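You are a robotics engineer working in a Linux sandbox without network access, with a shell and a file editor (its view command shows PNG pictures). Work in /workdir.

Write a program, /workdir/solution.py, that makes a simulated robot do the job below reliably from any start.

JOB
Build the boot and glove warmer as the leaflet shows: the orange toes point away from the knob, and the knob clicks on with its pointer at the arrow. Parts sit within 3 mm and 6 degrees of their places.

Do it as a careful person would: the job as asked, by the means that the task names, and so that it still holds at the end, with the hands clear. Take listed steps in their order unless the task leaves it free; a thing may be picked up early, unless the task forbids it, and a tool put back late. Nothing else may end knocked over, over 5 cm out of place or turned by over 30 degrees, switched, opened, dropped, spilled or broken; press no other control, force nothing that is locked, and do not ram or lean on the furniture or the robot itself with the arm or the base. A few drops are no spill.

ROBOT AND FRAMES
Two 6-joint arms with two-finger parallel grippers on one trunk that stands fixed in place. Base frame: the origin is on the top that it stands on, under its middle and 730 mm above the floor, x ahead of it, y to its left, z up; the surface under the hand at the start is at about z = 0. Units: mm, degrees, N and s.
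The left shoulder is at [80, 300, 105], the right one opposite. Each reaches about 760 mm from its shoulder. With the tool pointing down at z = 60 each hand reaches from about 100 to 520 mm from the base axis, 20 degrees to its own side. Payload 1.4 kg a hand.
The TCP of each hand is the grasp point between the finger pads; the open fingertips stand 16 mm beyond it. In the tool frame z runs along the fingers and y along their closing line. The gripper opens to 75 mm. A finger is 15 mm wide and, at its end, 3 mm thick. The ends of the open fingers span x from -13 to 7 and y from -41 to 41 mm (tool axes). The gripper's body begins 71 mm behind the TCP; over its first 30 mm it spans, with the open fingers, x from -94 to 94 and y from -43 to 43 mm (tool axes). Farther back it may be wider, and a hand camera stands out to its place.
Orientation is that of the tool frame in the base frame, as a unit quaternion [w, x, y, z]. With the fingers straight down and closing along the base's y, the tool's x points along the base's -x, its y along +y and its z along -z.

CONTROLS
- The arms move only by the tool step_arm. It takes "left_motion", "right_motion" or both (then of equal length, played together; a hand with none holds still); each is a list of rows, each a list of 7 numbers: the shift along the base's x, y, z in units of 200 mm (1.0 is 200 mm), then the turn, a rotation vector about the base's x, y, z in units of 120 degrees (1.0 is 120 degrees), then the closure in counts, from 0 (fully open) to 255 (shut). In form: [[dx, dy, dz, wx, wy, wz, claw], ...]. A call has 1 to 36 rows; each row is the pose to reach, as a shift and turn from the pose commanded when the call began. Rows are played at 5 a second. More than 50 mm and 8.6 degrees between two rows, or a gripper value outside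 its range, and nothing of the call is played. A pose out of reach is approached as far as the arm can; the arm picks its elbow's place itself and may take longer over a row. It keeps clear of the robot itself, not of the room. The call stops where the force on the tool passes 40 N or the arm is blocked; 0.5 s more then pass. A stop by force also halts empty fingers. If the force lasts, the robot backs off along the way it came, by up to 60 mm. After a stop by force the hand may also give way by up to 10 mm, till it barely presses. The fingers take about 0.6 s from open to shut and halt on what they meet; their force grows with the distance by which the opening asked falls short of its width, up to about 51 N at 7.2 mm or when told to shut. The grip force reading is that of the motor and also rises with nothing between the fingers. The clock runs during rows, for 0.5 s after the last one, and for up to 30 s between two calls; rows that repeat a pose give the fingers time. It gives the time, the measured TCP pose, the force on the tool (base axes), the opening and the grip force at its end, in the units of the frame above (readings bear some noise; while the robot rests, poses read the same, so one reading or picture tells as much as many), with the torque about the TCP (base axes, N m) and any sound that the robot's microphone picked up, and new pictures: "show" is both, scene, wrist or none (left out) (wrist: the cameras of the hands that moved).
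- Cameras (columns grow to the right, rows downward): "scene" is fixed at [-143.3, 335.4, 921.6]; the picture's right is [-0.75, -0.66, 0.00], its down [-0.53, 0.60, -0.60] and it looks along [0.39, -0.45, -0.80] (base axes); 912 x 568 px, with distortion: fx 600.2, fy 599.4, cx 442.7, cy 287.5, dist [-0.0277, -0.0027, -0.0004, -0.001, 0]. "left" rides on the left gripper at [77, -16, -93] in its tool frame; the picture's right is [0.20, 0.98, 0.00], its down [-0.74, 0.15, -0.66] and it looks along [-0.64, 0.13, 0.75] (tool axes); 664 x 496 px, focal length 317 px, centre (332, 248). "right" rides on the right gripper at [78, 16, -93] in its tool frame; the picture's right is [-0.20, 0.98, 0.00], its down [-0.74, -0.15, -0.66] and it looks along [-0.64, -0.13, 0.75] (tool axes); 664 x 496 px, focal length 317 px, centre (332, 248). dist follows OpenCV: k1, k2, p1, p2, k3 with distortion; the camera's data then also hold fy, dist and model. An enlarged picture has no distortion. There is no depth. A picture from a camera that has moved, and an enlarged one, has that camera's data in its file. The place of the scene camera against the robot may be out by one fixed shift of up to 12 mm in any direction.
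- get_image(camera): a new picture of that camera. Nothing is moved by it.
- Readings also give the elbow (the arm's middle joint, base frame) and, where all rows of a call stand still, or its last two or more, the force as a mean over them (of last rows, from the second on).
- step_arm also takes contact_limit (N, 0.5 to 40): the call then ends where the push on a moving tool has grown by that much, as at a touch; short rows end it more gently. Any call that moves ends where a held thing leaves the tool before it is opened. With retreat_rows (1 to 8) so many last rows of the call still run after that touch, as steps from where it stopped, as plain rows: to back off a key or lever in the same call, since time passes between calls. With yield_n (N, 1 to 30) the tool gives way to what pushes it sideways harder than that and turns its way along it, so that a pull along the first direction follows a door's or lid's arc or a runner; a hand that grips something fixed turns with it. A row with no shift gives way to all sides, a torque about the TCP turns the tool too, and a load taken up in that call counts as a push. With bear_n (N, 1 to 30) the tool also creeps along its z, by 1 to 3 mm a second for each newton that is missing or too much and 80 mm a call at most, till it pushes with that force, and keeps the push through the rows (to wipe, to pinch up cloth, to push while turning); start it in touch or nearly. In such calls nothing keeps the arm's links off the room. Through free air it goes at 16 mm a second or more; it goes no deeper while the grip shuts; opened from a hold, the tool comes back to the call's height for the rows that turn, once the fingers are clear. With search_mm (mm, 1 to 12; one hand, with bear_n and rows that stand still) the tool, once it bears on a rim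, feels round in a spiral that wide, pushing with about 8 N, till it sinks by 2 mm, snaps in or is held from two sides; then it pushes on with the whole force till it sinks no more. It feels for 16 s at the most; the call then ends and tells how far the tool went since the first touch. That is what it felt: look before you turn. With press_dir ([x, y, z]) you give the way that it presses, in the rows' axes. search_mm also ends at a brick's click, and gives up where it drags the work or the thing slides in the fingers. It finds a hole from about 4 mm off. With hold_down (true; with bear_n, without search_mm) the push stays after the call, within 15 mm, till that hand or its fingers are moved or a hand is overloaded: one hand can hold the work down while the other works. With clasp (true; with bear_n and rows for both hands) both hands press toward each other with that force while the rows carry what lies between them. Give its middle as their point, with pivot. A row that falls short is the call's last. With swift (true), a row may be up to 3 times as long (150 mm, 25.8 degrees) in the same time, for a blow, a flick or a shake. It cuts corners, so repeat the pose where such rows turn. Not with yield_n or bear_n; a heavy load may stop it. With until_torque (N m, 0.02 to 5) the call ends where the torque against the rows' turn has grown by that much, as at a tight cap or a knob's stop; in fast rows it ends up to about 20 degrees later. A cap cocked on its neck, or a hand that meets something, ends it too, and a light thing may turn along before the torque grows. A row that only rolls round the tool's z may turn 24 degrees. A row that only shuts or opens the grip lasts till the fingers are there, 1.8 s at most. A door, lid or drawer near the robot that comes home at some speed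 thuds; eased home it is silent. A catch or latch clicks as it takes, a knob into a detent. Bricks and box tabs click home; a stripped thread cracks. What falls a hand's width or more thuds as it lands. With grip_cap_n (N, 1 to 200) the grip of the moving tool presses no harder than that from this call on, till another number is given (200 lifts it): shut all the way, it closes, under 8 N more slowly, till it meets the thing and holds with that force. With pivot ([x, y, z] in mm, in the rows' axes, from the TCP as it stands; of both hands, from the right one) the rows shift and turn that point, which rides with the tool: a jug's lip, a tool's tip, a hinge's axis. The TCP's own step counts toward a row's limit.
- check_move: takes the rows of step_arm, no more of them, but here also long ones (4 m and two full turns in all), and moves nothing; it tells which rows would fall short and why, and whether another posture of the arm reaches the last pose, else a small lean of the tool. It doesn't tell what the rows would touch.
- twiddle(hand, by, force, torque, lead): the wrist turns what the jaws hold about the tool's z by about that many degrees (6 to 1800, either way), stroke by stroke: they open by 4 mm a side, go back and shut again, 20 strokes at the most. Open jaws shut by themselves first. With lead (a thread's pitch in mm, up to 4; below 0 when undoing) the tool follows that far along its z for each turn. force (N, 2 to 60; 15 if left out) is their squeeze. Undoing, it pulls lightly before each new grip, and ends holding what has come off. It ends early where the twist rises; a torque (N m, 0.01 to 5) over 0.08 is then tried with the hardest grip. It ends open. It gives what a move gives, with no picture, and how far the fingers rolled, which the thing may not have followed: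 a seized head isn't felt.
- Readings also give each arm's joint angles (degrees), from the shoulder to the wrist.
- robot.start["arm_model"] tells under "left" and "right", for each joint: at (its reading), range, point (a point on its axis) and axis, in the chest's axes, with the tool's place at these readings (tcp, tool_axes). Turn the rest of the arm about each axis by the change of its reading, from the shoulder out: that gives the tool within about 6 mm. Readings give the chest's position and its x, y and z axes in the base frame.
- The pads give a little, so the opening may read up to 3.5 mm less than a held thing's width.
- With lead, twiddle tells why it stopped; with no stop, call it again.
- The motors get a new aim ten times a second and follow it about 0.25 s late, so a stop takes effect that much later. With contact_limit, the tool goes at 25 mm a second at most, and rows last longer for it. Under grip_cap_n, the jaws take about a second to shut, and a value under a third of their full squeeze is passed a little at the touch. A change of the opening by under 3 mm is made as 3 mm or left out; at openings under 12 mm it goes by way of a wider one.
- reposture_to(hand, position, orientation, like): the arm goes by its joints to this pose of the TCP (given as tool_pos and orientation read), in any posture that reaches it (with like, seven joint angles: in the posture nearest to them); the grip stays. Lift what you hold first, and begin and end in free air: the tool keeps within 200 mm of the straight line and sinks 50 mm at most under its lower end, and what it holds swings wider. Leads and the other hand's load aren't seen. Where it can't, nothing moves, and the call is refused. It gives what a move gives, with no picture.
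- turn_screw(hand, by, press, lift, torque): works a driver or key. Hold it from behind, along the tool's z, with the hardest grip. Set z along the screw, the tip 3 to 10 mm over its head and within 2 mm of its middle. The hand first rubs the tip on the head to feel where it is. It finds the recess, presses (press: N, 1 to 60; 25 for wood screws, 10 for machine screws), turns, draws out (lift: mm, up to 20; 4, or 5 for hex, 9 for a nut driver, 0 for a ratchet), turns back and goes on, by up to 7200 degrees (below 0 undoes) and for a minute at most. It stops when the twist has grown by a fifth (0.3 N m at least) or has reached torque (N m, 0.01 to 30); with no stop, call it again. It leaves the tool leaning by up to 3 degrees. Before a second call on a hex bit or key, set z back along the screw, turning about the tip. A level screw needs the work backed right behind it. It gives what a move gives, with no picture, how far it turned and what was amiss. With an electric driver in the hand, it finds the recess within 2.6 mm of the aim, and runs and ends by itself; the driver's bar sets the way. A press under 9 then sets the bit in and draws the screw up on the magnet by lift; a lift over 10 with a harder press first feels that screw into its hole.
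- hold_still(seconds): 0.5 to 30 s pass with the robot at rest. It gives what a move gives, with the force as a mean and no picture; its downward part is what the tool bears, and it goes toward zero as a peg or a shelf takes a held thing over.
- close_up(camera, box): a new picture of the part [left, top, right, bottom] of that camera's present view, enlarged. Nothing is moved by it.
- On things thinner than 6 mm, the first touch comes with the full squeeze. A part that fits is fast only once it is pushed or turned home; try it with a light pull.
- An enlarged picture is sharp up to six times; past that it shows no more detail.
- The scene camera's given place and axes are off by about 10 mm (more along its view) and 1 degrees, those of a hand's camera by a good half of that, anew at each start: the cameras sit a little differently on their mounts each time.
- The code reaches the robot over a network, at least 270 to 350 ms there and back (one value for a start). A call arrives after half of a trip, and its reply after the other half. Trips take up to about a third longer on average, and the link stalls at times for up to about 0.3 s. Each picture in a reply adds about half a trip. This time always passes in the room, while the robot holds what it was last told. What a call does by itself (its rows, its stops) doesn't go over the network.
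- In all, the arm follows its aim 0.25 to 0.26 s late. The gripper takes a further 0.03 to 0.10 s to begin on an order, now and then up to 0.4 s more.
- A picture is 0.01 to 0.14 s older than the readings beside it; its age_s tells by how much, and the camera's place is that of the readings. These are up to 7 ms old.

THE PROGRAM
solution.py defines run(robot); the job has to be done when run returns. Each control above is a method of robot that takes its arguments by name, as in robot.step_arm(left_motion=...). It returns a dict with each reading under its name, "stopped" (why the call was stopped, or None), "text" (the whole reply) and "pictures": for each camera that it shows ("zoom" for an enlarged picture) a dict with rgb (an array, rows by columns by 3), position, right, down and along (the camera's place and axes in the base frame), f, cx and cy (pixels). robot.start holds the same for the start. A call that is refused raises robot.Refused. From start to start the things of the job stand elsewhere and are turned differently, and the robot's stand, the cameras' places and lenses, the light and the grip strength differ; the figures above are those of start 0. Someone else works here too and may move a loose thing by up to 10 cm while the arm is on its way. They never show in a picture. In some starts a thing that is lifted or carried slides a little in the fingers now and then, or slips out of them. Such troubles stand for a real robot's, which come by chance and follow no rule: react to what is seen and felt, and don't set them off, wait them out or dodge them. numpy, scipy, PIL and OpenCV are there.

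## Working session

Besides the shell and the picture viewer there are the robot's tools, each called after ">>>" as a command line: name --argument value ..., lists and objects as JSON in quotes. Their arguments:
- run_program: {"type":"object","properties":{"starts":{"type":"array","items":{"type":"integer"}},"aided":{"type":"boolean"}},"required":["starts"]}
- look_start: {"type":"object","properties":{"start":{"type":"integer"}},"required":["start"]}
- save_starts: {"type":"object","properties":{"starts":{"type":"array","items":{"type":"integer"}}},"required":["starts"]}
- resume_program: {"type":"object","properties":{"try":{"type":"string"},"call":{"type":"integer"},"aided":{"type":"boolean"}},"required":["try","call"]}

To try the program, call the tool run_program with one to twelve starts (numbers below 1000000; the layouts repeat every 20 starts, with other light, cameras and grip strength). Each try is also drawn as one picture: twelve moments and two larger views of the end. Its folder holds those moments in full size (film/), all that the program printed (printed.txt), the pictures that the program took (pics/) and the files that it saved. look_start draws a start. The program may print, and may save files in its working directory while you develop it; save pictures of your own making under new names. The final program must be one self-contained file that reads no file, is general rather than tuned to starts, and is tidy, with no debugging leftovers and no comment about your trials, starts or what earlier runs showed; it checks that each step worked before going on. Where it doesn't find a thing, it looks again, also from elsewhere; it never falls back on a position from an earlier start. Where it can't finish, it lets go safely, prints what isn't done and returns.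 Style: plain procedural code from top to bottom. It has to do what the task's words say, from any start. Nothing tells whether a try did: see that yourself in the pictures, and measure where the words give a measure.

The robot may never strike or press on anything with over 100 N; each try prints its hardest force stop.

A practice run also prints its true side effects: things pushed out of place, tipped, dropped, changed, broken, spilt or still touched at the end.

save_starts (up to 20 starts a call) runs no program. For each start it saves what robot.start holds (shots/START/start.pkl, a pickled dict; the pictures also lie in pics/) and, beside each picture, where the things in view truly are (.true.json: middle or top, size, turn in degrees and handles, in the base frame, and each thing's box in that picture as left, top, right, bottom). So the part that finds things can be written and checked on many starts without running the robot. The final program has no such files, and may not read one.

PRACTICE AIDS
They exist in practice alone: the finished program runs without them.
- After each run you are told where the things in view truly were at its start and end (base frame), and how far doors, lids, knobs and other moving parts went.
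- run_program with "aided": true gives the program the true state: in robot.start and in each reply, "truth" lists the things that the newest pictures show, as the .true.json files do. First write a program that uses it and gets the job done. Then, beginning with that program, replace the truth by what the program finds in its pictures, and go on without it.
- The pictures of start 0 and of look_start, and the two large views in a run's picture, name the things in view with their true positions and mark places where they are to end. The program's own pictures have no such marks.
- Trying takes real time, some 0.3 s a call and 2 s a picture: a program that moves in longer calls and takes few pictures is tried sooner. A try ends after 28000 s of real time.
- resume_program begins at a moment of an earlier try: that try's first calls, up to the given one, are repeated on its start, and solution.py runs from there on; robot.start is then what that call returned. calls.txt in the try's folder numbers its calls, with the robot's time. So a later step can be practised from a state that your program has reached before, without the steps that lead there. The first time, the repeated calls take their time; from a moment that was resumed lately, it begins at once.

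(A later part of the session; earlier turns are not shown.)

```bash
cd /workdir && cat tmp/v.py && cat src/d_detect.py
```

```text
import sys;sys.path.insert(0,'dev')
from off import *
# usage: v.py run n[:x0,y0,x1,y1] ... ; k scale
run=sys.argv[1];ims=[];k=float(sys.argv[2]);raw='raw' in sys.argv
for a in sys.argv[3:]:
    if a=='raw': continue
    n,*box=a.split(':');job,v=load_look(run,int(n));F=[] if raw else redo(job,v)
    if raw: v.image=v.rgb.astype('f4')
    im=draw(v,F,k)
    if box: x0,y0,x1,y1=[int(int(x)*k) for x in box[0].split(',')];im=im[y0:y1,x0:x1]
    ims.append(im)
H=max(i.shape[0] for i in ims);W=max(i.shape[1] for i in ims)
ims=[np.pad(i,((0,H-i.shape[0]),(0,W-i.shape[1]),(0,0))) for i in ims];c=max(1,min(len(ims),1500//W))
ims+=[0*ims[0]]*(-len(ims)%c)
cv2.imwrite('tmp/b.png',np.vstack([np.hstack(ims[i:i+c]) for i in range(0,len(ims),c)]))
# ---------------------------------------------------------------- finding things by colour
# Maps are seen from above: rows run along x and columns along y.

CELL, MAP_CORNER, MAP_CELLS = 3.0, np.array([-180.0, -930.0]), (310, 620)
MAP_POINTS = np.dstack([*np.meshgrid(*(MAP_CORNER[k] + CELL * np.arange(MAP_CELLS[k]) for k in (0, 1)), indexing='ij'),
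                        np.zeros(MAP_CELLS)])
# Colours relative to the table's, from shade to highlight, as logarithms: brightness, red / green, green / blue.
PALETTE = {'table': [(-0.9, 0.08, 0.09), (-0.45, 0.05, 0.06), (-0.1, 0.01, 0.02), (0.15, -0.01, -0.03), (0.3, -0.03, -0.06)],
           'pale': [(-0.75, -0.05, -0.13), (-0.15, -0.05, -0.15), (0.45, -0.07, -0.2)],
           'black': [(-2.9, -0.04, -0.12), (-1.6, -0.03, -0.13), (-0.95, -0.06, -0.18)],
           'blue': [(-1.4, -0.22, -0.34), (-0.9, -0.24, -0.38), (-0.4, -0.23, -0.37), (-0.15, -0.2, -0.3)],
           'orange': [(-1.6, 0.74, 0.4), (-0.75, 0.72, 0.46), (-0.45, 0.57, 0.39), (-0.15, 0.42, 0.31), (0.1, 0.3, 0.18)],
           'yellow': [(-1.2, 0.24, 0.75), (-0.45, 0.15, 0.82), (-0.15, 0.06, 0.76), (0.2, 0.01, 0.5)],
           'brown': [(-1.8, 0.28, 0.25), (-0.45, 0.26, 0.19)],
           'red': [(-1.6, 1.2, -0.25), (-0.7, 1.1, -0.25), (-0.3, 0.8, -0.2), (0, 0.45, -0.17)],
           'navy': [(-2.2, -0.4, -0.6), (-0.7, -0.5, -0.7)]}
NEEDED = {'base': 1, 'filter': 1, 'knob': 1, 'short tube': 4, 'glove nozzle': 2, 'long tube': 2, 'boot nozzle': 2}
NEAR = 330


def from_above(view, camera, image, height):
    """The picture as it falls on a level plane, with zeros where the view doesn't reach."""
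    points = apply(inverse(camera), MAP_POINTS + (0, 0, height))
    pixels = project(view, points)
    return sample(image, pixels) * (in_picture(view, pixels, 1) & (points[..., 2] > 20)).reshape(
        MAP_CELLS + (1,) * (image.ndim - 2))


def shades(rgb):
    """Brightness and two hues, all as logarithms."""
    logs = np.log(rgb + 14)
    return np.stack([logs.mean(-1) / 2, logs[..., 0] - logs[..., 1], logs[..., 1] - logs[..., 2]], axis=-1)


def table_colour(job, views):
    """The commonest light, warm colour in front of the robot, as it would be without overexposure."""
    pixels = []
    for view in views:
        camera = view_camera(job, view)
        image = view.image * (silhouette(view, placed(inverse(camera), robot_bodies(job, view))) == 0)[..., None]
        pixels.append(from_above(view, camera, image, 0)[60:190:2, 110:510:2].reshape(-1, 3))
    pixels = np.vstack(pixels)
    hues, white = shades(pixels)[:, 1:], np.sum(pixels.min(1) > 243)
    pixels = pixels[(pixels.mean(1) > 60) & (abs(hues[:, 0] - 0.1) < 0.2) & (abs(hues[:, 1] - 0.25) < 0.2)]
    if white > 0.1 * len(pixels):
        return np.interp(white / (white + len(pixels)), (0.1, 0.5), (205, 270)) * np.array([1.33, 1.23, 1])
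    if len(pixels) < 500:
        raise Failure('the table is not to be seen')
    red, green, blue = np.log(pixels + 4).T
    yellowness = np.median((green - blue)[green <= max(np.log(254), np.percentile(green, 30))])
    alike = abs(green - blue - yellowness - 0.02) < 0.06
    redness = np.median((red - green)[alike & (red <= max(np.log(254), np.percentile(red[alike], 3)))])
    return np.exp(np.median(blue[alike]) + np.array([yellowness + redness, yellowness, 0])) - 4


def colour_chart(table):
    """For a grid of 64 x 64 x 64 colours, how well each one suits each line of the palette."""
    levels = np.arange(2, 256, 4, dtype=np.float32)
    grid = shades(np.stack(np.meshgrid(levels, levels, levels, indexing='ij'), axis=-1))
    distances = []
    for colour, line in PALETTE.items():
        light = np.arange(line[0][0], line[-1][0] + 0.01, 0.08)
        red, green = (np.interp(light, np.array(line)[:, 0], np.array(line)[:, k]) for k in (1, 2))
        logs = light[:, None] + np.c_[2 * red + green, green - red, -red - 2 * green] / 3
        samples = shades(np.clip((table + 4) * np.exp(logs) - 4, 0, 255)).astype(np.float32)
        too_white = levels - {'table': max(230, 1.25 * table[2]), 'pale': 255}.get(colour, 230)
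        distances.append(np.min([np.linalg.norm(grid - shade, axis=-1) for shade in samples], axis=0) + np.maximum(too_white, 0) / 200)
    weights = np.exp(-np.array(distances) / 0.035)
    return dict(zip(PALETTE, weights / (weights.sum(0) + np.exp(-0.28 / 0.035))))


def colour_masks(view, chart):
    red, green, blue = np.moveaxis(np.clip(view.image / 4, 0, 63).astype(int), -1, 0)
    return {colour: suits[red, green, blue].astype(np.float32) for colour, suits in chart.items()}


def fill(canvas, pixels):
    corners = cv2.convexHull((np.clip(pixels, -5000, 5000) * 16).astype(np.int32))
    cv2.fillConvexPoly(canvas, corners, 1, cv2.LINE_8, 4)


def disc(radius):
    return cv2.getStructuringElement(cv2.MORPH_ELLIPSE, (2 * radius + 1,) * 2)


def cells_of(points):
    """Index into a map for these points."""
    return tuple(np.clip(np.round((points[..., :2] - MAP_CORNER) / CELL).astype(int), 0, np.array(MAP_CELLS) - 1).T)


def footprints(bodies, margin):
    """Map of the cells under these bodies, or within so many cells of them."""
    covered = np.zeros(MAP_CELLS, np.uint8)
    for form, T in bodies:
        for part in form.pieces:
            fill(covered, (apply(T, part.points)[:, 1::-1] - MAP_CORNER[::-1]) / CELL)
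    return cv2.dilate(covered, disc(margin)) > 0


def silhouette(view, bodies):
    """Mask of the pixels covered by bodies that are given in the camera's frame."""
    canvas = np.zeros(view.image.shape[:2], np.uint8)
    for form, T in bodies:
        for part in form.pieces:
            points = apply(T, part.points)
            if points[:, 2].max() > 20:
                fill(canvas, project(view, points[points[:, 2] > -20]))
    return canvas


def evidence_for(job, view, colours):
    """1 where the view shows these colours unexplained, -1 where it shows table, 0 where it can't tell."""
    bodies = robot_bodies(job, view) + held_bodies(job, view) + table_bodies(job, doubtful=False)
    alike = [body for body in bodies if set(body[0].colours) & set(colours)]
    explained = cv2.dilate(silhouette(view, placed(inverse(view_camera(job, view)), alike)), np.ones((5, 5)))
    return sum(view.masks[colour] for colour in colours) * (explained == 0) - view.masks['table']


def match_shadow(evidence, height, eye, points, play):
    """Slide the outline of some clouds of points over a map of evidence. Returns the best score and the shift to it."""
    cells = [((eye + (cloud - eye) * ((eye[2] - height) / (eye[2] - cloud[:, 2:])))[:, :2] - MAP_CORNER) / CELL
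             for cloud in points]
    low, high = np.vstack(cells).min(0).astype(int) - 5, np.vstack(cells).max(0).astype(int) + 6
    if np.any(low < play) or np.any(high + play > MAP_CELLS):
        return 0, np.zeros(2)
    inside = np.zeros(high - low, np.float32)
    for cloud in cells:
        fill(inside, (cloud - low)[:, ::-1])
    ring = cv2.dilate(inside, np.ones((7, 7))) - inside
    inside = cv2.erode(inside, np.ones((2, 2)))
    window = evidence[low[0] - play:high[0] + play, low[1] - play:high[1] + play]
    filled = cv2.matchTemplate(np.maximum(window, window / 2), inside / inside.sum(), cv2.TM_CCORR)
    around = cv2.matchTemplate(window, ring / ring.sum(), cv2.TM_CCORR)
    scores = np.maximum(filled, 0) ** 0.7 * np.maximum(-around, 0) ** 0.3
    return scores.max(), (np.array(np.unravel_index(scores.argmax(), scores.shape)) - play) * CELL


def candidates(job, view, kind):
    """Places where the colours suggest a thing of this kind, as (score, kind, stance, middle, heading)."""
    form, camera, found = SHAPES[kind], view_camera(job, view), []
    evidence, eye = evidence_for(job, view, form.colours), camera[:3, 3]
    size, play = (40, 20) if kind == 'base' else (7, 8)
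    least = {'base': 0.35, 'filter': 0.35, 'knob': 0.25}.get(kind, 0.5)
    for stance in STANCES[kind][:None if job.base else 1]:
        middle = apply(stance, form.middle)
        if eye[2] < 2 * middle[2] + 50:
            continue
        clouds = [apply(shift(*-middle[:2], 0) @ stance @ T, part.points[::1 + len(part.points) // 200])
                  for body, T in [(form, np.eye(4))] + extras_of(job, kind, stance) for part in body.pieces]
        above = from_above(view, camera, evidence, middle[2])
        if stance is STANCES['knob'][0]:
            pointers = cv2.dilate(from_above(view, camera, view.masks['red'], 18), disc(4))
            above = np.where(pointers > 0.5, 1, above)
        density = cv2.GaussianBlur(cv2.blur(np.maximum(above, 0), (size, size)), (0, 0), 1.5)
        density *= np.sqrt(np.maximum(cv2.blur(np.maximum(-above, 0), (size + 30, size + 30)) - 0.1, 0))
        density *= np.linalg.norm(MAP_POINTS[..., :2] - eye[:2], axis=2) < min(520, 2 * (eye[2] - middle[2]))
        density *= (MAP_POINTS[..., 0] > -90) & (MAP_POINTS[..., 0] < 620)
        for _ in range(40):
            row, column = np.unravel_index(density.argmax(), MAP_CELLS)
            if density[row, column] < 0.18:
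                break
            cv2.circle(density, (int(column), int(row)), play + 2, 0, -1)
            trials = []
            for turn in [0] if headless(kind, stance) else range(0, 360, 15):
                T = shift(*MAP_POINTS[row, column]) @ rot_z(turn)
                score, move = match_shadow(above, middle[2], eye, [apply(T, cloud) for cloud in clouds], play)
                trials.append((score, turn, *(T[:2, 3] + move)))
            _, turn, x, y = max(trials)
            T = shift(x, y, 0) @ rot_z(turn)
            score, move = match_shadow(above, middle[2], eye, [apply(T, cloud) for cloud in clouds], play)
            if score > least:
                found.append((score, kind, stance, (x, y) + move, turn))
    return found


def missing(job, kind):
    """How many things of this kind are yet to be found."""
    known = sum(thing.kind == kind and not thing.unsure for thing in job.things)
    return NEEDED[kind] - known - job.done.count(kind) - (job.held is not None and job.held.kind == kind)


def plausible(kind, stance, view, fit):
    """Whether enough of a candidate's edges are there and, on a knob's top, the pointer only if it stands upright."""
    if fit.share < 0.65 or fit.count <= {'base': 150, 'knob': 16}.get(kind, 25):
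        return False
    if kind == 'knob' and headless(kind, stance):
        return (pointer_angle(view, fit.pose @ inverse(stance)) is None) == (stance[2, 2] < 0)
    return True


def confirm(job, view, rivals):
    """Of rival candidates for one place, enter as a thing the one whose edges are best seen in the picture."""
    before, things = (job.state, job.spread, view.q), job.things
    job.things = [thing for thing in things if not thing.unsure]
    trials = []
    for score, kind, stance, middle, turn in rivals:
        upright = stance[2, 2] > 0.9
        for turn in (turn,) if headless(kind, stance) else (turn, turn + 180):
            x, y = middle - apply(rot_z(turn) @ stance, SHAPES[kind].middle)[:2]
            thing = add_thing(job, kind, x, y, turn, stance, (40, 40, 20))
            fit = measure_thing(job, view, thing, (8, 8, 8, 2, 2, 6) if upright else (8, 8, 8, 5, 5, 5))
            if plausible(kind, stance, view, fit) and absorb(job, view, fit):
                in_sight, coloured, _ = appearance(job, view, thing)
                thing.eye = view_camera(job, view)[:3, 3]
                thing.unsure = np.linalg.norm(fit.pose[:3, 3]) > NEAR or in_sight < 0.6 or fit.share < 0.8
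                if coloured > 0.4:
                    trials.append((fit.share + 0.3 * score + 0.05 * upright, thing, job.state, job.spread, view.q))
            job.state, job.spread, view.q = before
    job.things = things
    if not trials:
        return
    _, thing, job.state, job.spread, view.q = max(trials, key=lambda trial: trial[0])
    for old in things:
        if old.kind == thing.kind and old.unsure and (old is job.base or apart(job, old, thing) < 45):
            old.slot, old.stance, old.eye, old.unsure = thing.slot, thing.stance, thing.eye, thing.unsure
            old.extras = old.extras if old is job.base else thing.extras
            return
    job.things.append(thing)


def middle_of(job, thing):
    return apply(thing_pose(job.state, thing), SHAPES[thing.kind].middle)


def apart(job, thing, other):
    return np.linalg.norm((middle_of(job, thing) - middle_of(job, other))[:2])


def detect(job, view, seen):
    """Look for the things that are still missing; kinds of like colour compete for each place."""
    wanted = {colour for kind in NEEDED if missing(job, kind) > 0 for colour in SHAPES[kind].colours}
    found = [option for kind in NEEDED if wanted & set(SHAPES[kind].colours) for option in candidates(job, view, kind)]
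    known = [thing for thing in job.things if thing not in seen]
    found.sort(key=lambda option: -option[0])
    while found:
        score, kind, _, middle, _ = found[0]
        alike = [option[1] == kind and option[0] > 0.75 * score and np.linalg.norm(option[3] - middle) < 25 for option in found]
        taken = [body for thing in job.things if not thing.unsure or thing not in known for body in thing_bodies(job, thing)]
        if missing(job, kind) > 0 and not footprints(taken, 2)[cells_of(middle)]:
            confirm(job, view, [option for option, rival in zip(found, alike) if rival][:8])
        found = [option for option, rival in zip(found, alike) if not rival]


def appearance(job, view, thing):
    """How much of a thing should be in sight, and how far the view shows its colours there, or the table's."""
    bodies = placed(inverse(view_camera(job, view)), thing_bodies(job, thing))
    points = np.vstack([apply(T, part.samples) for form, T in bodies for part in form.pieces])
    clear = points[(points[:, 2] > 20) & (np.linalg.norm(points, axis=1) < 640) & in_picture(view, project(view, points))]
    clear = clear[~hidden_by(screens_of(job, view, thing), np.zeros(3), clear, 1.0)]
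    if len(clear) < 8:
        return 0, 0, 0
    columns, rows = np.round(project(view, clear)).astype(int).T
    own = sum(view.masks[colour][rows, columns].mean() for colour in {c for form, _ in bodies for c in form.colours})
    return len(clear) / len(points), own, view.masks['table'][rows, columns].mean()


def loosened(job, hand, thing):
    """The state's covariance if this thing may have been nudged or, for the base, the arm's calibration be astray."""
    doubts = np.zeros(len(job.state))
    doubts[thing.slot] = 5, 5, 0 if headless(thing.kind, thing.stance) else 3
    if thing is job.base:
        doubts[ARM_STATE[hand]][:24] = 0.6 * ARM_SPREAD[:24]
    return job.spread + np.diag(doubts ** 2)


def track(job, view, thing):
    """Measure a known thing again. Returns whether it was seen in its place."""
    in_sight, coloured, bare = appearance(job, view, thing)
    if not in_sight:
        return False
    eye, spread = view_camera(job, view)[:3, 3], job.spread
    near = np.linalg.norm(middle_of(job, thing) - eye) < NEAR
    for least_share, least_count in [(0.6, 16), (0.8, 30)][:1 + near]:
        fit = measure_thing(job, view, thing)
        convincing = fit.share > least_share and fit.count > least_count and coloured > 0.35
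        if (convincing or fit.share > 0.85 and fit.count > 35) and absorb(job, view, fit):
            pointer = pointer_angle(view, fit.pose) if thing.kind == 'knob' and thing.stance[2, 2] > 0.9 else None
            job.state[thing.slot][2] += pointer or 0
            if (fit.share > 0.75 or near and pointer) and (near or thing.eye is None or np.linalg.norm(eye - thing.eye) > 60):
                thing.unsure = False
            return True
        job.spread = loosened(job, view.hand, thing)
    job.spread = spread
    if thing is job.base:
        thing.unsure |= in_sight > 0.3
    elif in_sight > 0.5 and coloured < 0.5:
        thing.unsure = True
        if bare > 0.7:
            forget(job, thing)
    return False


def forget(job, thing):
    job.hints.append(middle_of(job, thing))
    job.things.remove(thing)


def map_table(job, view):
    """Note where the view shows bare table, and what else it shows from near."""
    camera = view_camera(job, view)
    unhidden = 1 - silhouette(view, placed(inverse(camera), robot_bodies(job, view)[:1]))
    fringe = disc(9) if job.glare[view.hand] else np.ones((3, 3))
    bare = cv2.erode((view.masks['table'] > 0.25).astype(np.float32), fringe) * unhidden
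    slope = np.linalg.norm(MAP_POINTS[..., :2] - camera[:2, 3], axis=2) / camera[2, 3]
    job.bare |= (slope < 2) & (cv2.blur(from_above(view, camera, bare, 0), (3, 3)) > 0.95)
    view.covered = cv2.erode(from_above(view, camera, unhidden, 15) * (slope < 1), disc(6))


def study(job, view):
    """Take in all that a view shows of the table. Returns the things that were seen."""
    view.masks = colour_masks(view, job.charts[view.hand])
    job.spread = job.spread + np.diag(([0.04 ** 2] * 6 + [0] * 24) * 2 + [0.1 ** 2] * (len(job.state) - 60))
    seen = [thing for thing in sorted(job.things, key=lambda thing: thing.kind != 'base')
            if thing.kind in NEEDED and track(job, view, thing)]
    detect(job, view, seen)
    for number, thing in list(enumerate(job.things))[::-1]:
        twin = any(other.kind == thing.kind and apart(job, thing, other) < 25 for other in job.things[:number])
        if twin or thing.unsure and missing(job, thing.kind) <= 0:
            job.things.remove(thing)
    map_table(job, view)
    view.masks, view.slopes = None, {}
    return seen
```

```bash
cd /workdir && grep -E "LOOK_AT" runs/027_start135/trace.txt | cut -c1-50 | head -60 | paste - - - ; ls runs/027_start135/pics | head -20; cat dev/off.py
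```

```text
LOOK_AT c28 [ 396.5 -237.6   44. ] missing {'short	LOOK_AT c34 [543.  -3.  25.] missing {'long tube':	LOOK_AT c40 [ 267. -282.   25.] missing {'long tub
LOOK_AT c46 [498. 285.  25.] missing {'long tube':	LOOK_AT c52 [ 105. -567.   25.] missing {'long tub	LOOK_AT c55 [  -6. -360.   25.] missing {'long tub
LOOK_AT c57 [-69. 657.  25.] missing {'long tube':	LOOK_AT c60 [507.  93.  25.] missing {'long tube':	LOOK_AT c65 [ 165. -567.   25.] missing {'long tub
LOOK_AT c70 [516. 693.  25.] missing {'long tube':	LOOK_AT c73 [ 504. -558.   25.] missing {'long tub	LOOK_AT c77 [-18.  72.  25.] missing {'long tube':
LOOK_AT c79 [ 231. -348.   25.] missing {'long tub	LOOK_AT c81 [ 534. -285.   25.] missing {'long tub	LOOK_AT c86 [-75. 537.  25.] missing {'long tube':
LOOK_AT c91 [243. 795.  25.] missing {'long tube':	LOOK_AT c93 [ 498. -810.   25.] missing {'long tub	LOOK_AT c97 [174.  15.  25.] missing {'long tube':
LOOK_AT c102 [  81. -108.   25.] missing {'long tu	LOOK_AT c108 [321. 414.  25.] missing {'long tube'	LOOK_AT c114 [ 99. 123.  25.] missing {'long tube'
LOOK_AT c116 [318. 609.  25.] missing {'long tube'	LOOK_AT c119 [-39. 201.  25.] missing {'long tube'	LOOK_AT c122 [-39. 330.  25.] missing {'long tube'
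LOOK_AT c125 [213. 489.  25.] missing {'long tube'	LOOK_AT c127 [ 177. -468.   25.] missing {'long tu	LOOK_AT c130 [ 162. -198.   25.] missing {'long tu
LOOK_AT c133 [ 93. 456.  25.] missing {'long tube'	LOOK_AT c138 [ -30. -195.   25.] missing {'long tu	LOOK_AT c142 [ 552. -567.   25.] missing {'long tu
LOOK_AT c148 [390. 612.  25.] missing {'long tube'	LOOK_AT c152 [138. 285.  25.] missing {'long tube'	LOOK_AT c156 [327. 360.  25.] missing {'long tube'
LOOK_AT c160 [486. 153.  25.] missing {'long tube'	LOOK_AT c162 [ 24. 159.  25.] missing {'long tube'	LOOK_AT c167 [  0. 729.  25.] missing {'long tube'
LOOK_AT c171 [ -63. -807.   25.] missing {'long tu	LOOK_AT c174 [ 327. -318.   25.] missing {'long tu	LOOK_AT c177 [303.  42.  25.] missing {'long tube'
LOOK_AT c183 [ 255. -516.   25.] missing {'long tu	LOOK_AT c187 [ 525. -738.   25.] missing {'long tu	LOOK_AT c189 [-60. 381.  25.] missing {'long tube'
LOOK_AT c193 [558. 513.  25.] missing {'long tube'	LOOK_AT c196 [ 96. 780.  25.] missing {'long tube'	LOOK_AT c199 [ 525. -111.   25.] missing {'long tu
LOOK_AT c204 [ 162. -129.   25.] missing {'long tu	LOOK_AT c207 [ 552. -456.   25.] missing {'long tu	LOOK_AT c209 [  39. -798.   25.] missing {'long tu
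LOOK_AT c212 [ 240. -810.   25.] missing {'long tu	LOOK_AT c215 [ -69. -342.   25.] missing {'long tu	LOOK_AT c220 [  21. -513.   25.] missing {'long tu
LOOK_AT c226 [ 549. -348.   25.] missing {'long tu		
000_left.json
000_left.png
000_right.json
000_right.png
000_scene.json
000_scene.png
003_left.json
003_left.png
008_left.json
008_left.png
010_left.json
010_left.png
013_left.json
013_left.png
015_left.json
015_left.png
018_left.json
018_left.png
022_right.json
022_right.png
import sys,pickle,time;sys.path.insert(0,'/workdir/dev')
import lib;from lib import *
np.set_printoptions(precision=1,suppress=True,linewidth=170)
def newjob():
    return SimpleNamespace(state=np.tile(ARM_MEAN,2),spread=np.diag(np.tile(ARM_SPREAD,2)**2),things=[],done=[],held=None,base=None,clearings=0,hints=[],searched=np.zeros(MAP_CELLS),refused={h:np.zeros((0,6)) for h in SIDE},charts={},glare=dict(left=0,right=0),bare=np.zeros(MAP_CELLS,bool))
def survey_log(run):
    L=pickle.load(open(f'/workdir/runs/{run}/log.pkl','rb'));V=[]
    for k,d,kw in L:
        if k=='go' and d['pictures']:
            h=kw['h'];v=make_view(d['pictures'][h],d,h);V.append(v)
    return V,L[-1][2]['truth']
def draw(v,fits,k=2,gamma=.7):
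    im=cv2.resize((255*(np.clip(v.image,0,255)/255)**gamma).astype('u1')[...,::-1],None,fx=k,fy=k,interpolation=cv2.INTER_CUBIC)
    for f in fits:
        if not hasattr(f,'edges'): continue
        P,uv,n=edges_in_view(v,f.pose,f.edges)
        for u,m,g in zip((uv+.5)*k-.5,n,f.good):
            cv2.circle(im,tuple((u*16).astype(int)),16,(0,255,0) if g else (0,0,255),-1,cv2.LINE_AA,4)
    return im
def classes(v):
    C=dict(table=(120,170,190),pale=(255,255,255),black=(0,0,0),blue=(200,80,0),orange=(0,110,255),yellow=(0,255,255),brown=(20,60,110),red=(0,0,200),navy=(100,0,0))
    im=sum(v.masks[k][...,None]*np.array(c) for k,c in C.items())+(1-sum(v.masks.values()))[...,None]*np.array((200,0,200))
    return im.clip(0,255).astype('u1')
FITS=[]
_fp=lib.fit_pose
def fp(*a):
    r=_fp(*a);r.view=a[0];FITS.append(r);return r
lib.fit_pose=fp
RUNS=['006_start%d'%i for i in (23,24,27,31,35,38,19,0)]
KIND={'air filter':'filter','timer knob':'knob','filter rest':'rest','warmer base':'base'}
def true_part(t):
    k=KIND.get(t['name'],t['name'])
    if k not in SHAPES: return None
    turn={'base':90,'filter':90,'rest':90,'boot nozzle':90,'knob':-90}.get(k,0)
    T=shift(*t['centre'][:2],t['foot_top_z'][0])@rot_z(t['yaw']+turn)
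    if k=='boot nozzle': T=T@shift(-15.5,0,0)
    return SimpleNamespace(kind=k,pose=T)
def wrap(a,p=360): return (a+p/2)%p-p/2
def compare(job,tr):
    P=[p for p in map(true_part,tr) if p and p.kind!='rest'];s='';used=[]
    for p in P:
        c=[(np.linalg.norm(job.state[t.slot][:2]-p.pose[:2,3]),i) for i,t in enumerate(job.things) if t.kind==p.kind]
        if not c or min(c)[0]>35: s+=' MISS[%s %s]'%(p.kind,p.pose[:2,3]);continue
        d,i=min(c);used.append(i);t=job.things[i];s+=' %s%s:%.0f'%(p.kind[:2],'?'*int(t.unsure),d)
        if p.kind in('base','boot nozzle','filter'): s+='/%.0f'%wrap(job.state[t.slot][2]-heading(p.pose),180 if p.kind=='filter' else 360)
    for i,t in enumerate(job.things):
        if i not in used: s+=' FALSE[%s %s]'%(t.kind,job.state[t.slot])
    return s
def mapim(job):
    im=np.where(job.bare[...,None],(150,200,220),(60,60,60)).astype('u1')
    for f,T in table_bodies(job):
        for p in f.pieces: cv2.polylines(im,[cv2.convexHull(((apply(T,p.points)[:,:2]-MAP_CORNER)/CELL)[:,::-1].astype('i4'))],True,(0,0,255))
    return im[::-1,::-1]
_CH={}
def load_look(run,n):
    import glob
    d=pickle.load(open(glob.glob(f'/workdir/runs/{run}*/look%03d.pkl'%n)[0],'rb'));job=SimpleNamespace(**d['job']);job.charts={};job.glare=getattr(job,'glare',dict(left=0,right=0));job.hints=getattr(job,'hints',[]);job.searched=getattr(job,'searched',np.zeros(MAP_CELLS))
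    for h,t in (d['tables'] or {}).items():
        if tuple(t) not in _CH: _CH[tuple(t)]=colour_chart(t)
        job.charts[h]=_CH[tuple(t)]
    for t in job.things:
        if not isinstance(getattr(t,'failures',0),dict): t.failures=dict(left=0,right=0)
        t.extras=[(SHAPES[min(SHAPES,key=lambda k:abs(SHAPES[k].high-f.high).sum())],T) for f,T in t.extras]
    pic=dict(d['picture'],rgb=cv2.imdecode(d['jpg'],1));job.reply=d['reply']
    v=make_view(pic,d['reply'],d['hand']);v.rgb=pic['rgb'];v.pic=pic;v.call=d['call'];v.reply=d['reply']
    return job,v
def redo(job,v):
    FITS.clear();lib.take_view=lambda job,hand:v
    lib.look(job,v.hand);return list(FITS)
def layout_truth(n):
    import glob,json
    tr={}
    for f in sorted(glob.glob(f'/workdir/shots/{n%20}/pics/*.true.json')):
        d=json.load(open(f))
        for t in (d if isinstance(d,list) else d['things']): tr[(t['name'],tuple(t['centre']))]=t
    return list(tr.values())
def survey_views(run):
    import os,glob
    n=int(run.split('start')[1])
    if os.path.exists(f'/workdir/runs/{run}/log.pkl'): V,tr=survey_log(run)
    else:
        V=[];tr=[]
        for i in range(1,13):
            d=pickle.load(open(f'/workdir/runs/{run}/look%03d.pkl'%i,'rb'));V.append(make_view(dict(d['picture'],rgb=cv2.imdecode(d['jpg'],1)),d['reply'],d['hand']));tr+=d['reply'].get('truth',[])
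    u={}
    for t in tr+layout_truth(n): u.setdefault((t['name'],round(t['centre'][0]/8),round(t['centre'][1]/8)),t)
    out=[]
    for t in u.values():
        if not any(o['name']==t['name'] and np.linalg.norm(np.subtract(o['centre'],t['centre']))<10 for o in out): out.append(t)
    return V,out
def load_calls(run):
    import glob
    f=open(glob.glob(f'/workdir/runs/{run}*/calls.pkl')[0],'rb');L=[]
    try:
        while 1: L.append(pickle.load(f))
    except EOFError: pass
    return L
```

```bash
cd /workdir && export OMP_NUM_THREADS=1; grep -A8 "LOOK_AT c97" runs/027_start135/trace.txt | cut -c1-200; python3 tmp/v.py 027_start135 0.75 2 3 8 9 raw
```

```text
LOOK_AT c97 [174.  15.  25.] missing {'long tube': 1}
  c98 t278.2 r n7 [ 275.2 -573.1  287.7]  F [ 1.3 -1.7  1.7] w 75.0   
  c99 t283.3 r n21 [  24.2 -650.   246.1]  F [ 0.6  1.3 -1. ] w 75.0   
  c100 t286.5 l n12 [344.  401.2 253.1]  F [3.3 1.2 4.2] w 75.0   
  c101 t289.9 l n13 [226.6 -19.4 195.8]  F [ 0.9 -0.5  1.4] w 75.0   
  c102 t290.9 l n1 [226.9 -19.2 195.7]  F [ 0.2 -0.7 -0.3] w 75.0   
 LOOK 29 0.8s seen ['ba', 'bo', 'gl', 'kn', 'sh', 'sh'] shares 0.83/152 0.99/178 0.80/55 1.00/23 0.92/76 1.00/40 0.72/59 play [ 0.07  0.01  0.04  0.08 -0.02 -0.1 ] unsure []
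LOOK_AT c102 [  81. -108.   25.] missing {'long tube': 1}
  c103 t295.4 l n13 [344.4 398.5 249.3]  F [2.1 0.4 1.8] w 75.0   
```

View /workdir/tmp/b.png

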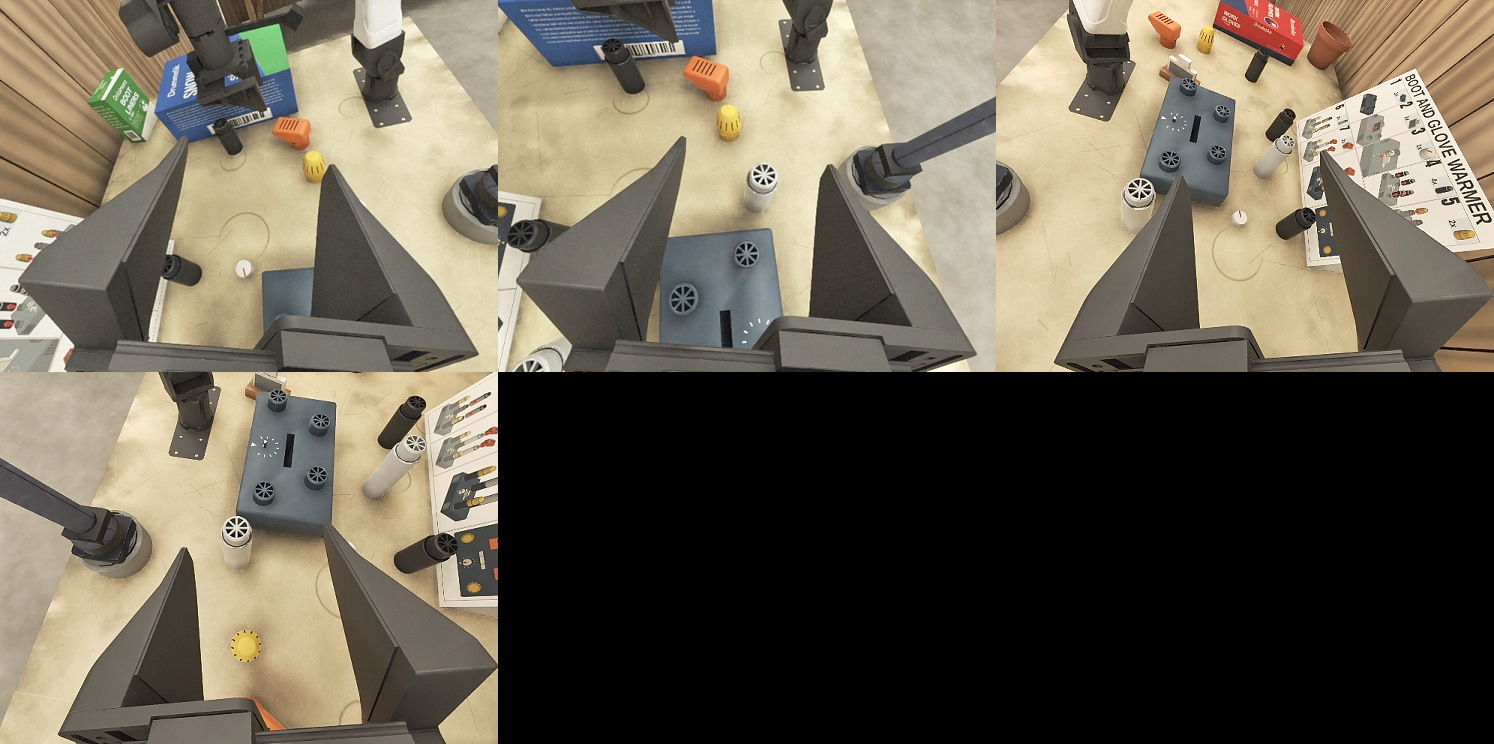

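```bash
cd /workdir && export OMP_NUM_THREADS=1; cat tmp/k12.py; echo ------; cat tmp/k15.py; echo -----; cat tmp/k4.py; grep -n "def survey" -A32 src/f_task.py
```

```text
import sys;sys.path.insert(0,'dev')
from off import *
run=sys.argv[1]
V,tr=survey_views(run);job=newjob()
_t=lib.table_colour
def tc(j,v):
    t=_t(j,v);print(v[0].hand,t);return t
lib.table_colour=tc
lib.study_survey(job,V);print(compare(job,tr))
ims=[]
for i in (1,2,7,8):
    v=V[i];v.masks=colour_masks(v,job.charts[v.hand]);ims.append(np.hstack([draw(v,[],1,1),classes(v)]))
cv2.imwrite('tmp/b.png',cv2.resize(np.vstack([np.hstack(ims[:2]),np.hstack(ims[2:])]),None,fx=.55,fy=.55,interpolation=cv2.INTER_AREA))
im=mapim(job).copy();im[foreign_map(job)[::-1,::-1]]//=2;cv2.imwrite('tmp/c.png',cv2.resize(im,None,fx=1.6,fy=1.6))
------
import sys;sys.path.insert(0,'dev')
from off import *
run=sys.argv[1];kinds=sys.argv[2:]
V,tr=survey_views(run);job=newjob()
_c=lib.confirm
def cf(job,view,rivals):
    n=len(FITS);before=[(t.kind,t.slot) for t in job.things];_c(job,view,rivals)
    if rivals[0][1] in kinds:
        print('view',[i for i,v in enumerate(V) if v is view],rivals[0][1],'%.2f'%rivals[0][0],rivals[0][3],' '.join('%.2f/%d'%(f.share,f.count) for f in FITS[n:]),'NEW' if before!=[(t.kind,t.slot) for t in job.things] else '',[(job.state[t.slot],t.unsure,t.stance[2,2].round(1)) for t in job.things if t.kind==rivals[0][1]])
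lib.confirm=cf
_t=lib.track
def tk(job,view,thing):
    n=len(FITS);u=thing.unsure;r=_t(job,view,thing)
    if thing.kind in kinds and len(FITS)>n: print('  track',[i for i,v in enumerate(V) if v is view],thing.kind,job.state[thing.slot],u,'->',thing.unsure,r,' '.join('%.2f/%d'%(f.share,f.count) for f in FITS[n:]))
    return r
lib.track=tk
lib.study_survey(job,V);print(compare(job,tr))
-----
# survey calibration quality: prediction error at each hand's first near view of the base (and later far-reaching ones)
import sys;sys.path.insert(0,'dev')
from off import *
import glob,os
from multiprocessing import Pool
cv2.setNumThreads(1)
def targets(run):
    p=f'/tmp/tg_{run}.pkl'
    if os.path.exists(p): return pickle.load(open(p,'rb'))
    out=[];last={}
    for f in sorted(glob.glob(f'runs/{run}/look*.pkl'))[12:]:
        n=int(f[-7:-4]);D=pickle.load(open(f,'rb'));h=D['hand']
        if D['job']['base'] is None or D['job']['held'] is None: continue
        q=read_joints(D['reply'],h)
        if any(o[0]==h and abs(o[1]-q).max()<25 for o in out): continue
        job,v=load_look(run,n);T=inverse(view_camera(job,v))@thing_pose(job.state,job.base)
        if np.linalg.norm(T[:3,3])>330: continue
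        fit=measure_thing(job,v,job.base,(10,10,10,2,2,2))
        if fit.share>.8 and fit.count>150: out.append((h,q,fit.pose))
    pickle.dump(out,open(p,'wb'));return out
def one(run):
    V,tr=survey_views(run);job=newjob();lib.study_survey(job,V)
    b=[t for t in job.things if t.kind=='base'];E=[]
    if b:
        for h,q,P in targets(run):
            model=lambda s:inverse(true_camera(s,h,q+s[...,-6:]))@thing_pose(s,b[0])
            s=np.r_[job.state,np.zeros(6)];A=sensitivity(model,s,np.r_[ARM_STATE[h],b[0].slot,-6:0])
            S=A@block_diag(job.spread,np.diag(JOINT_PLAY**2))@A.T+np.diag([.3]*3+[.03]*3);m=to_twist(inverse(model(s))@P)
            tip=inverse(true_mount(job.state,h))[:3,3]
            E.append((np.linalg.norm(apply(inverse(P),tip)-apply(inverse(model(s)),tip)),m@np.linalg.solve(S,m)))
    c=compare(job,tr)
    return run,np.array(E).reshape(-1,2),' '.join(x for x in c.replace(' MISS','|MISS').replace(' FALSE','|FALSE').replace('] ',']|').split('|') if x.startswith(('MISS','FALSE'))),c.count('?')
if __name__=='__main__':
    runs=[os.path.basename(r) for a in sys.argv[1:] for r in sorted(glob.glob(f'runs/{a}*'))]
    with Pool(2) as p: O=p.map(one,runs,1)
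    for r,E,c,u in O: print(r,'err',E[:,0].max(initial=0).round(1),'chi',E[:,1].max(initial=0).round(0),c,'unsure',u)
    E=np.vstack([o[1] for o in O]);print('err',np.percentile(E[:,0],[50,90,100]),'chi',np.percentile(E[:,1],[50,90,100]))
433:def survey(job):
434-    """Look over the whole table with both hands, from high above everything on it."""
435-    views = []
436-    for hand in SIDE:
437-        x, y, _ = tool_pose(hand, job.q[hand])[:3, 3]
438-        raised = shift(x, y, 200) @ rot_z(SIDE[hand] * job.q[hand][0]) @ rot_y(-22) @ TOOL_DOWN
439-        follow(job, hand, [solve_joints(hand, raised)])
440-        for q in SURVEY:
441-            follow(job, hand, [q])
442-            views.append(take_view(job, hand))
443-    study_survey(job, views)
444-
445-
446-def next_things(job, kind):
447-    """The parts to choose from: those of this kind, but first any that should be moved out of the warmer's way."""
448-    for thing in job.things:
449-        if thing.kind in PARTS and not thing.checked and job.clearings < 12:
450-            thing.checked = not hemmed_in(job, thing)
451-            if not thing.checked:
452-                job.clearings += 1
453-                return [thing]
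454-    return [thing for thing in job.things if thing.kind == kind]
455-
456-
457-def advance(job, kind):
458-    """Take the next step with a part of this kind."""
459-    find_all(job)
460-    if job.held is None:
461-        pick(job, choose_pick(job, next_things(job, kind)))
462-    elif job.held.kind == kind and (seat := choose_seat(job)):
463-        fit_on_seat(job, *seat)
464-    else:
465-        set_down(job, *choose_place(job))
```

```bash
cd /workdir && export OMP_NUM_THREADS=1; python3 tmp/k12.py 027_start135; python3 tmp/k15.py 027_start135 "long tube" | cut -c1-250
```

```text
left [199.1 182.9 137.6]
right [204.1 180.2 133.3]
 sh:4 sh:4 sh?:6 sh:4 lo:5 bo:5/-1 gl:5 MISS[long tube [191.  16.]] bo:6/-0 gl:6 fi:5/0 kn:5 ba:5/-0
view [0] long tube 0.67 [417. 204.] 0.88/80 0.88/80 0.88/80 0.75/71 0.75/71 NEW [(array([429.4, 194.5,   0. ]), np.True_, np.float64(1.0))]
view [2] long tube 0.76 [183.   9.] 0.60/50 0.60/50 0.60/50 0.60/50  [(array([422., 193.,  -0.]), np.True_, np.float64(1.0))]
  track [7] long tube [421.1 190.   -0. ] True -> False True 0.93/75
  track [8] long tube [421.2 189.6  -0. ] False -> False True 0.82/71
  track [0] long tube [420.7 189.1  -0. ] False -> False True 0.88/79
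view [2] long tube 0.77 [183.   9.] 0.64/53 0.63/52 0.63/52 0.63/52  [(array([420.7, 189.1,  -0. ]), False, np.float64(1.0))]
  track [7] long tube [420.6 189.2  -0. ] False -> False True 0.91/74
  track [8] long tube [420.6 189.3  -0. ] False -> False True 0.82/71
 sh:4 sh:4 sh?:6 sh:4 lo:5 bo:5/-1 gl:5 MISS[long tube [191.  16.]] bo:6/-0 gl:6 fi:5/0 kn:5 ba:5/-0
```

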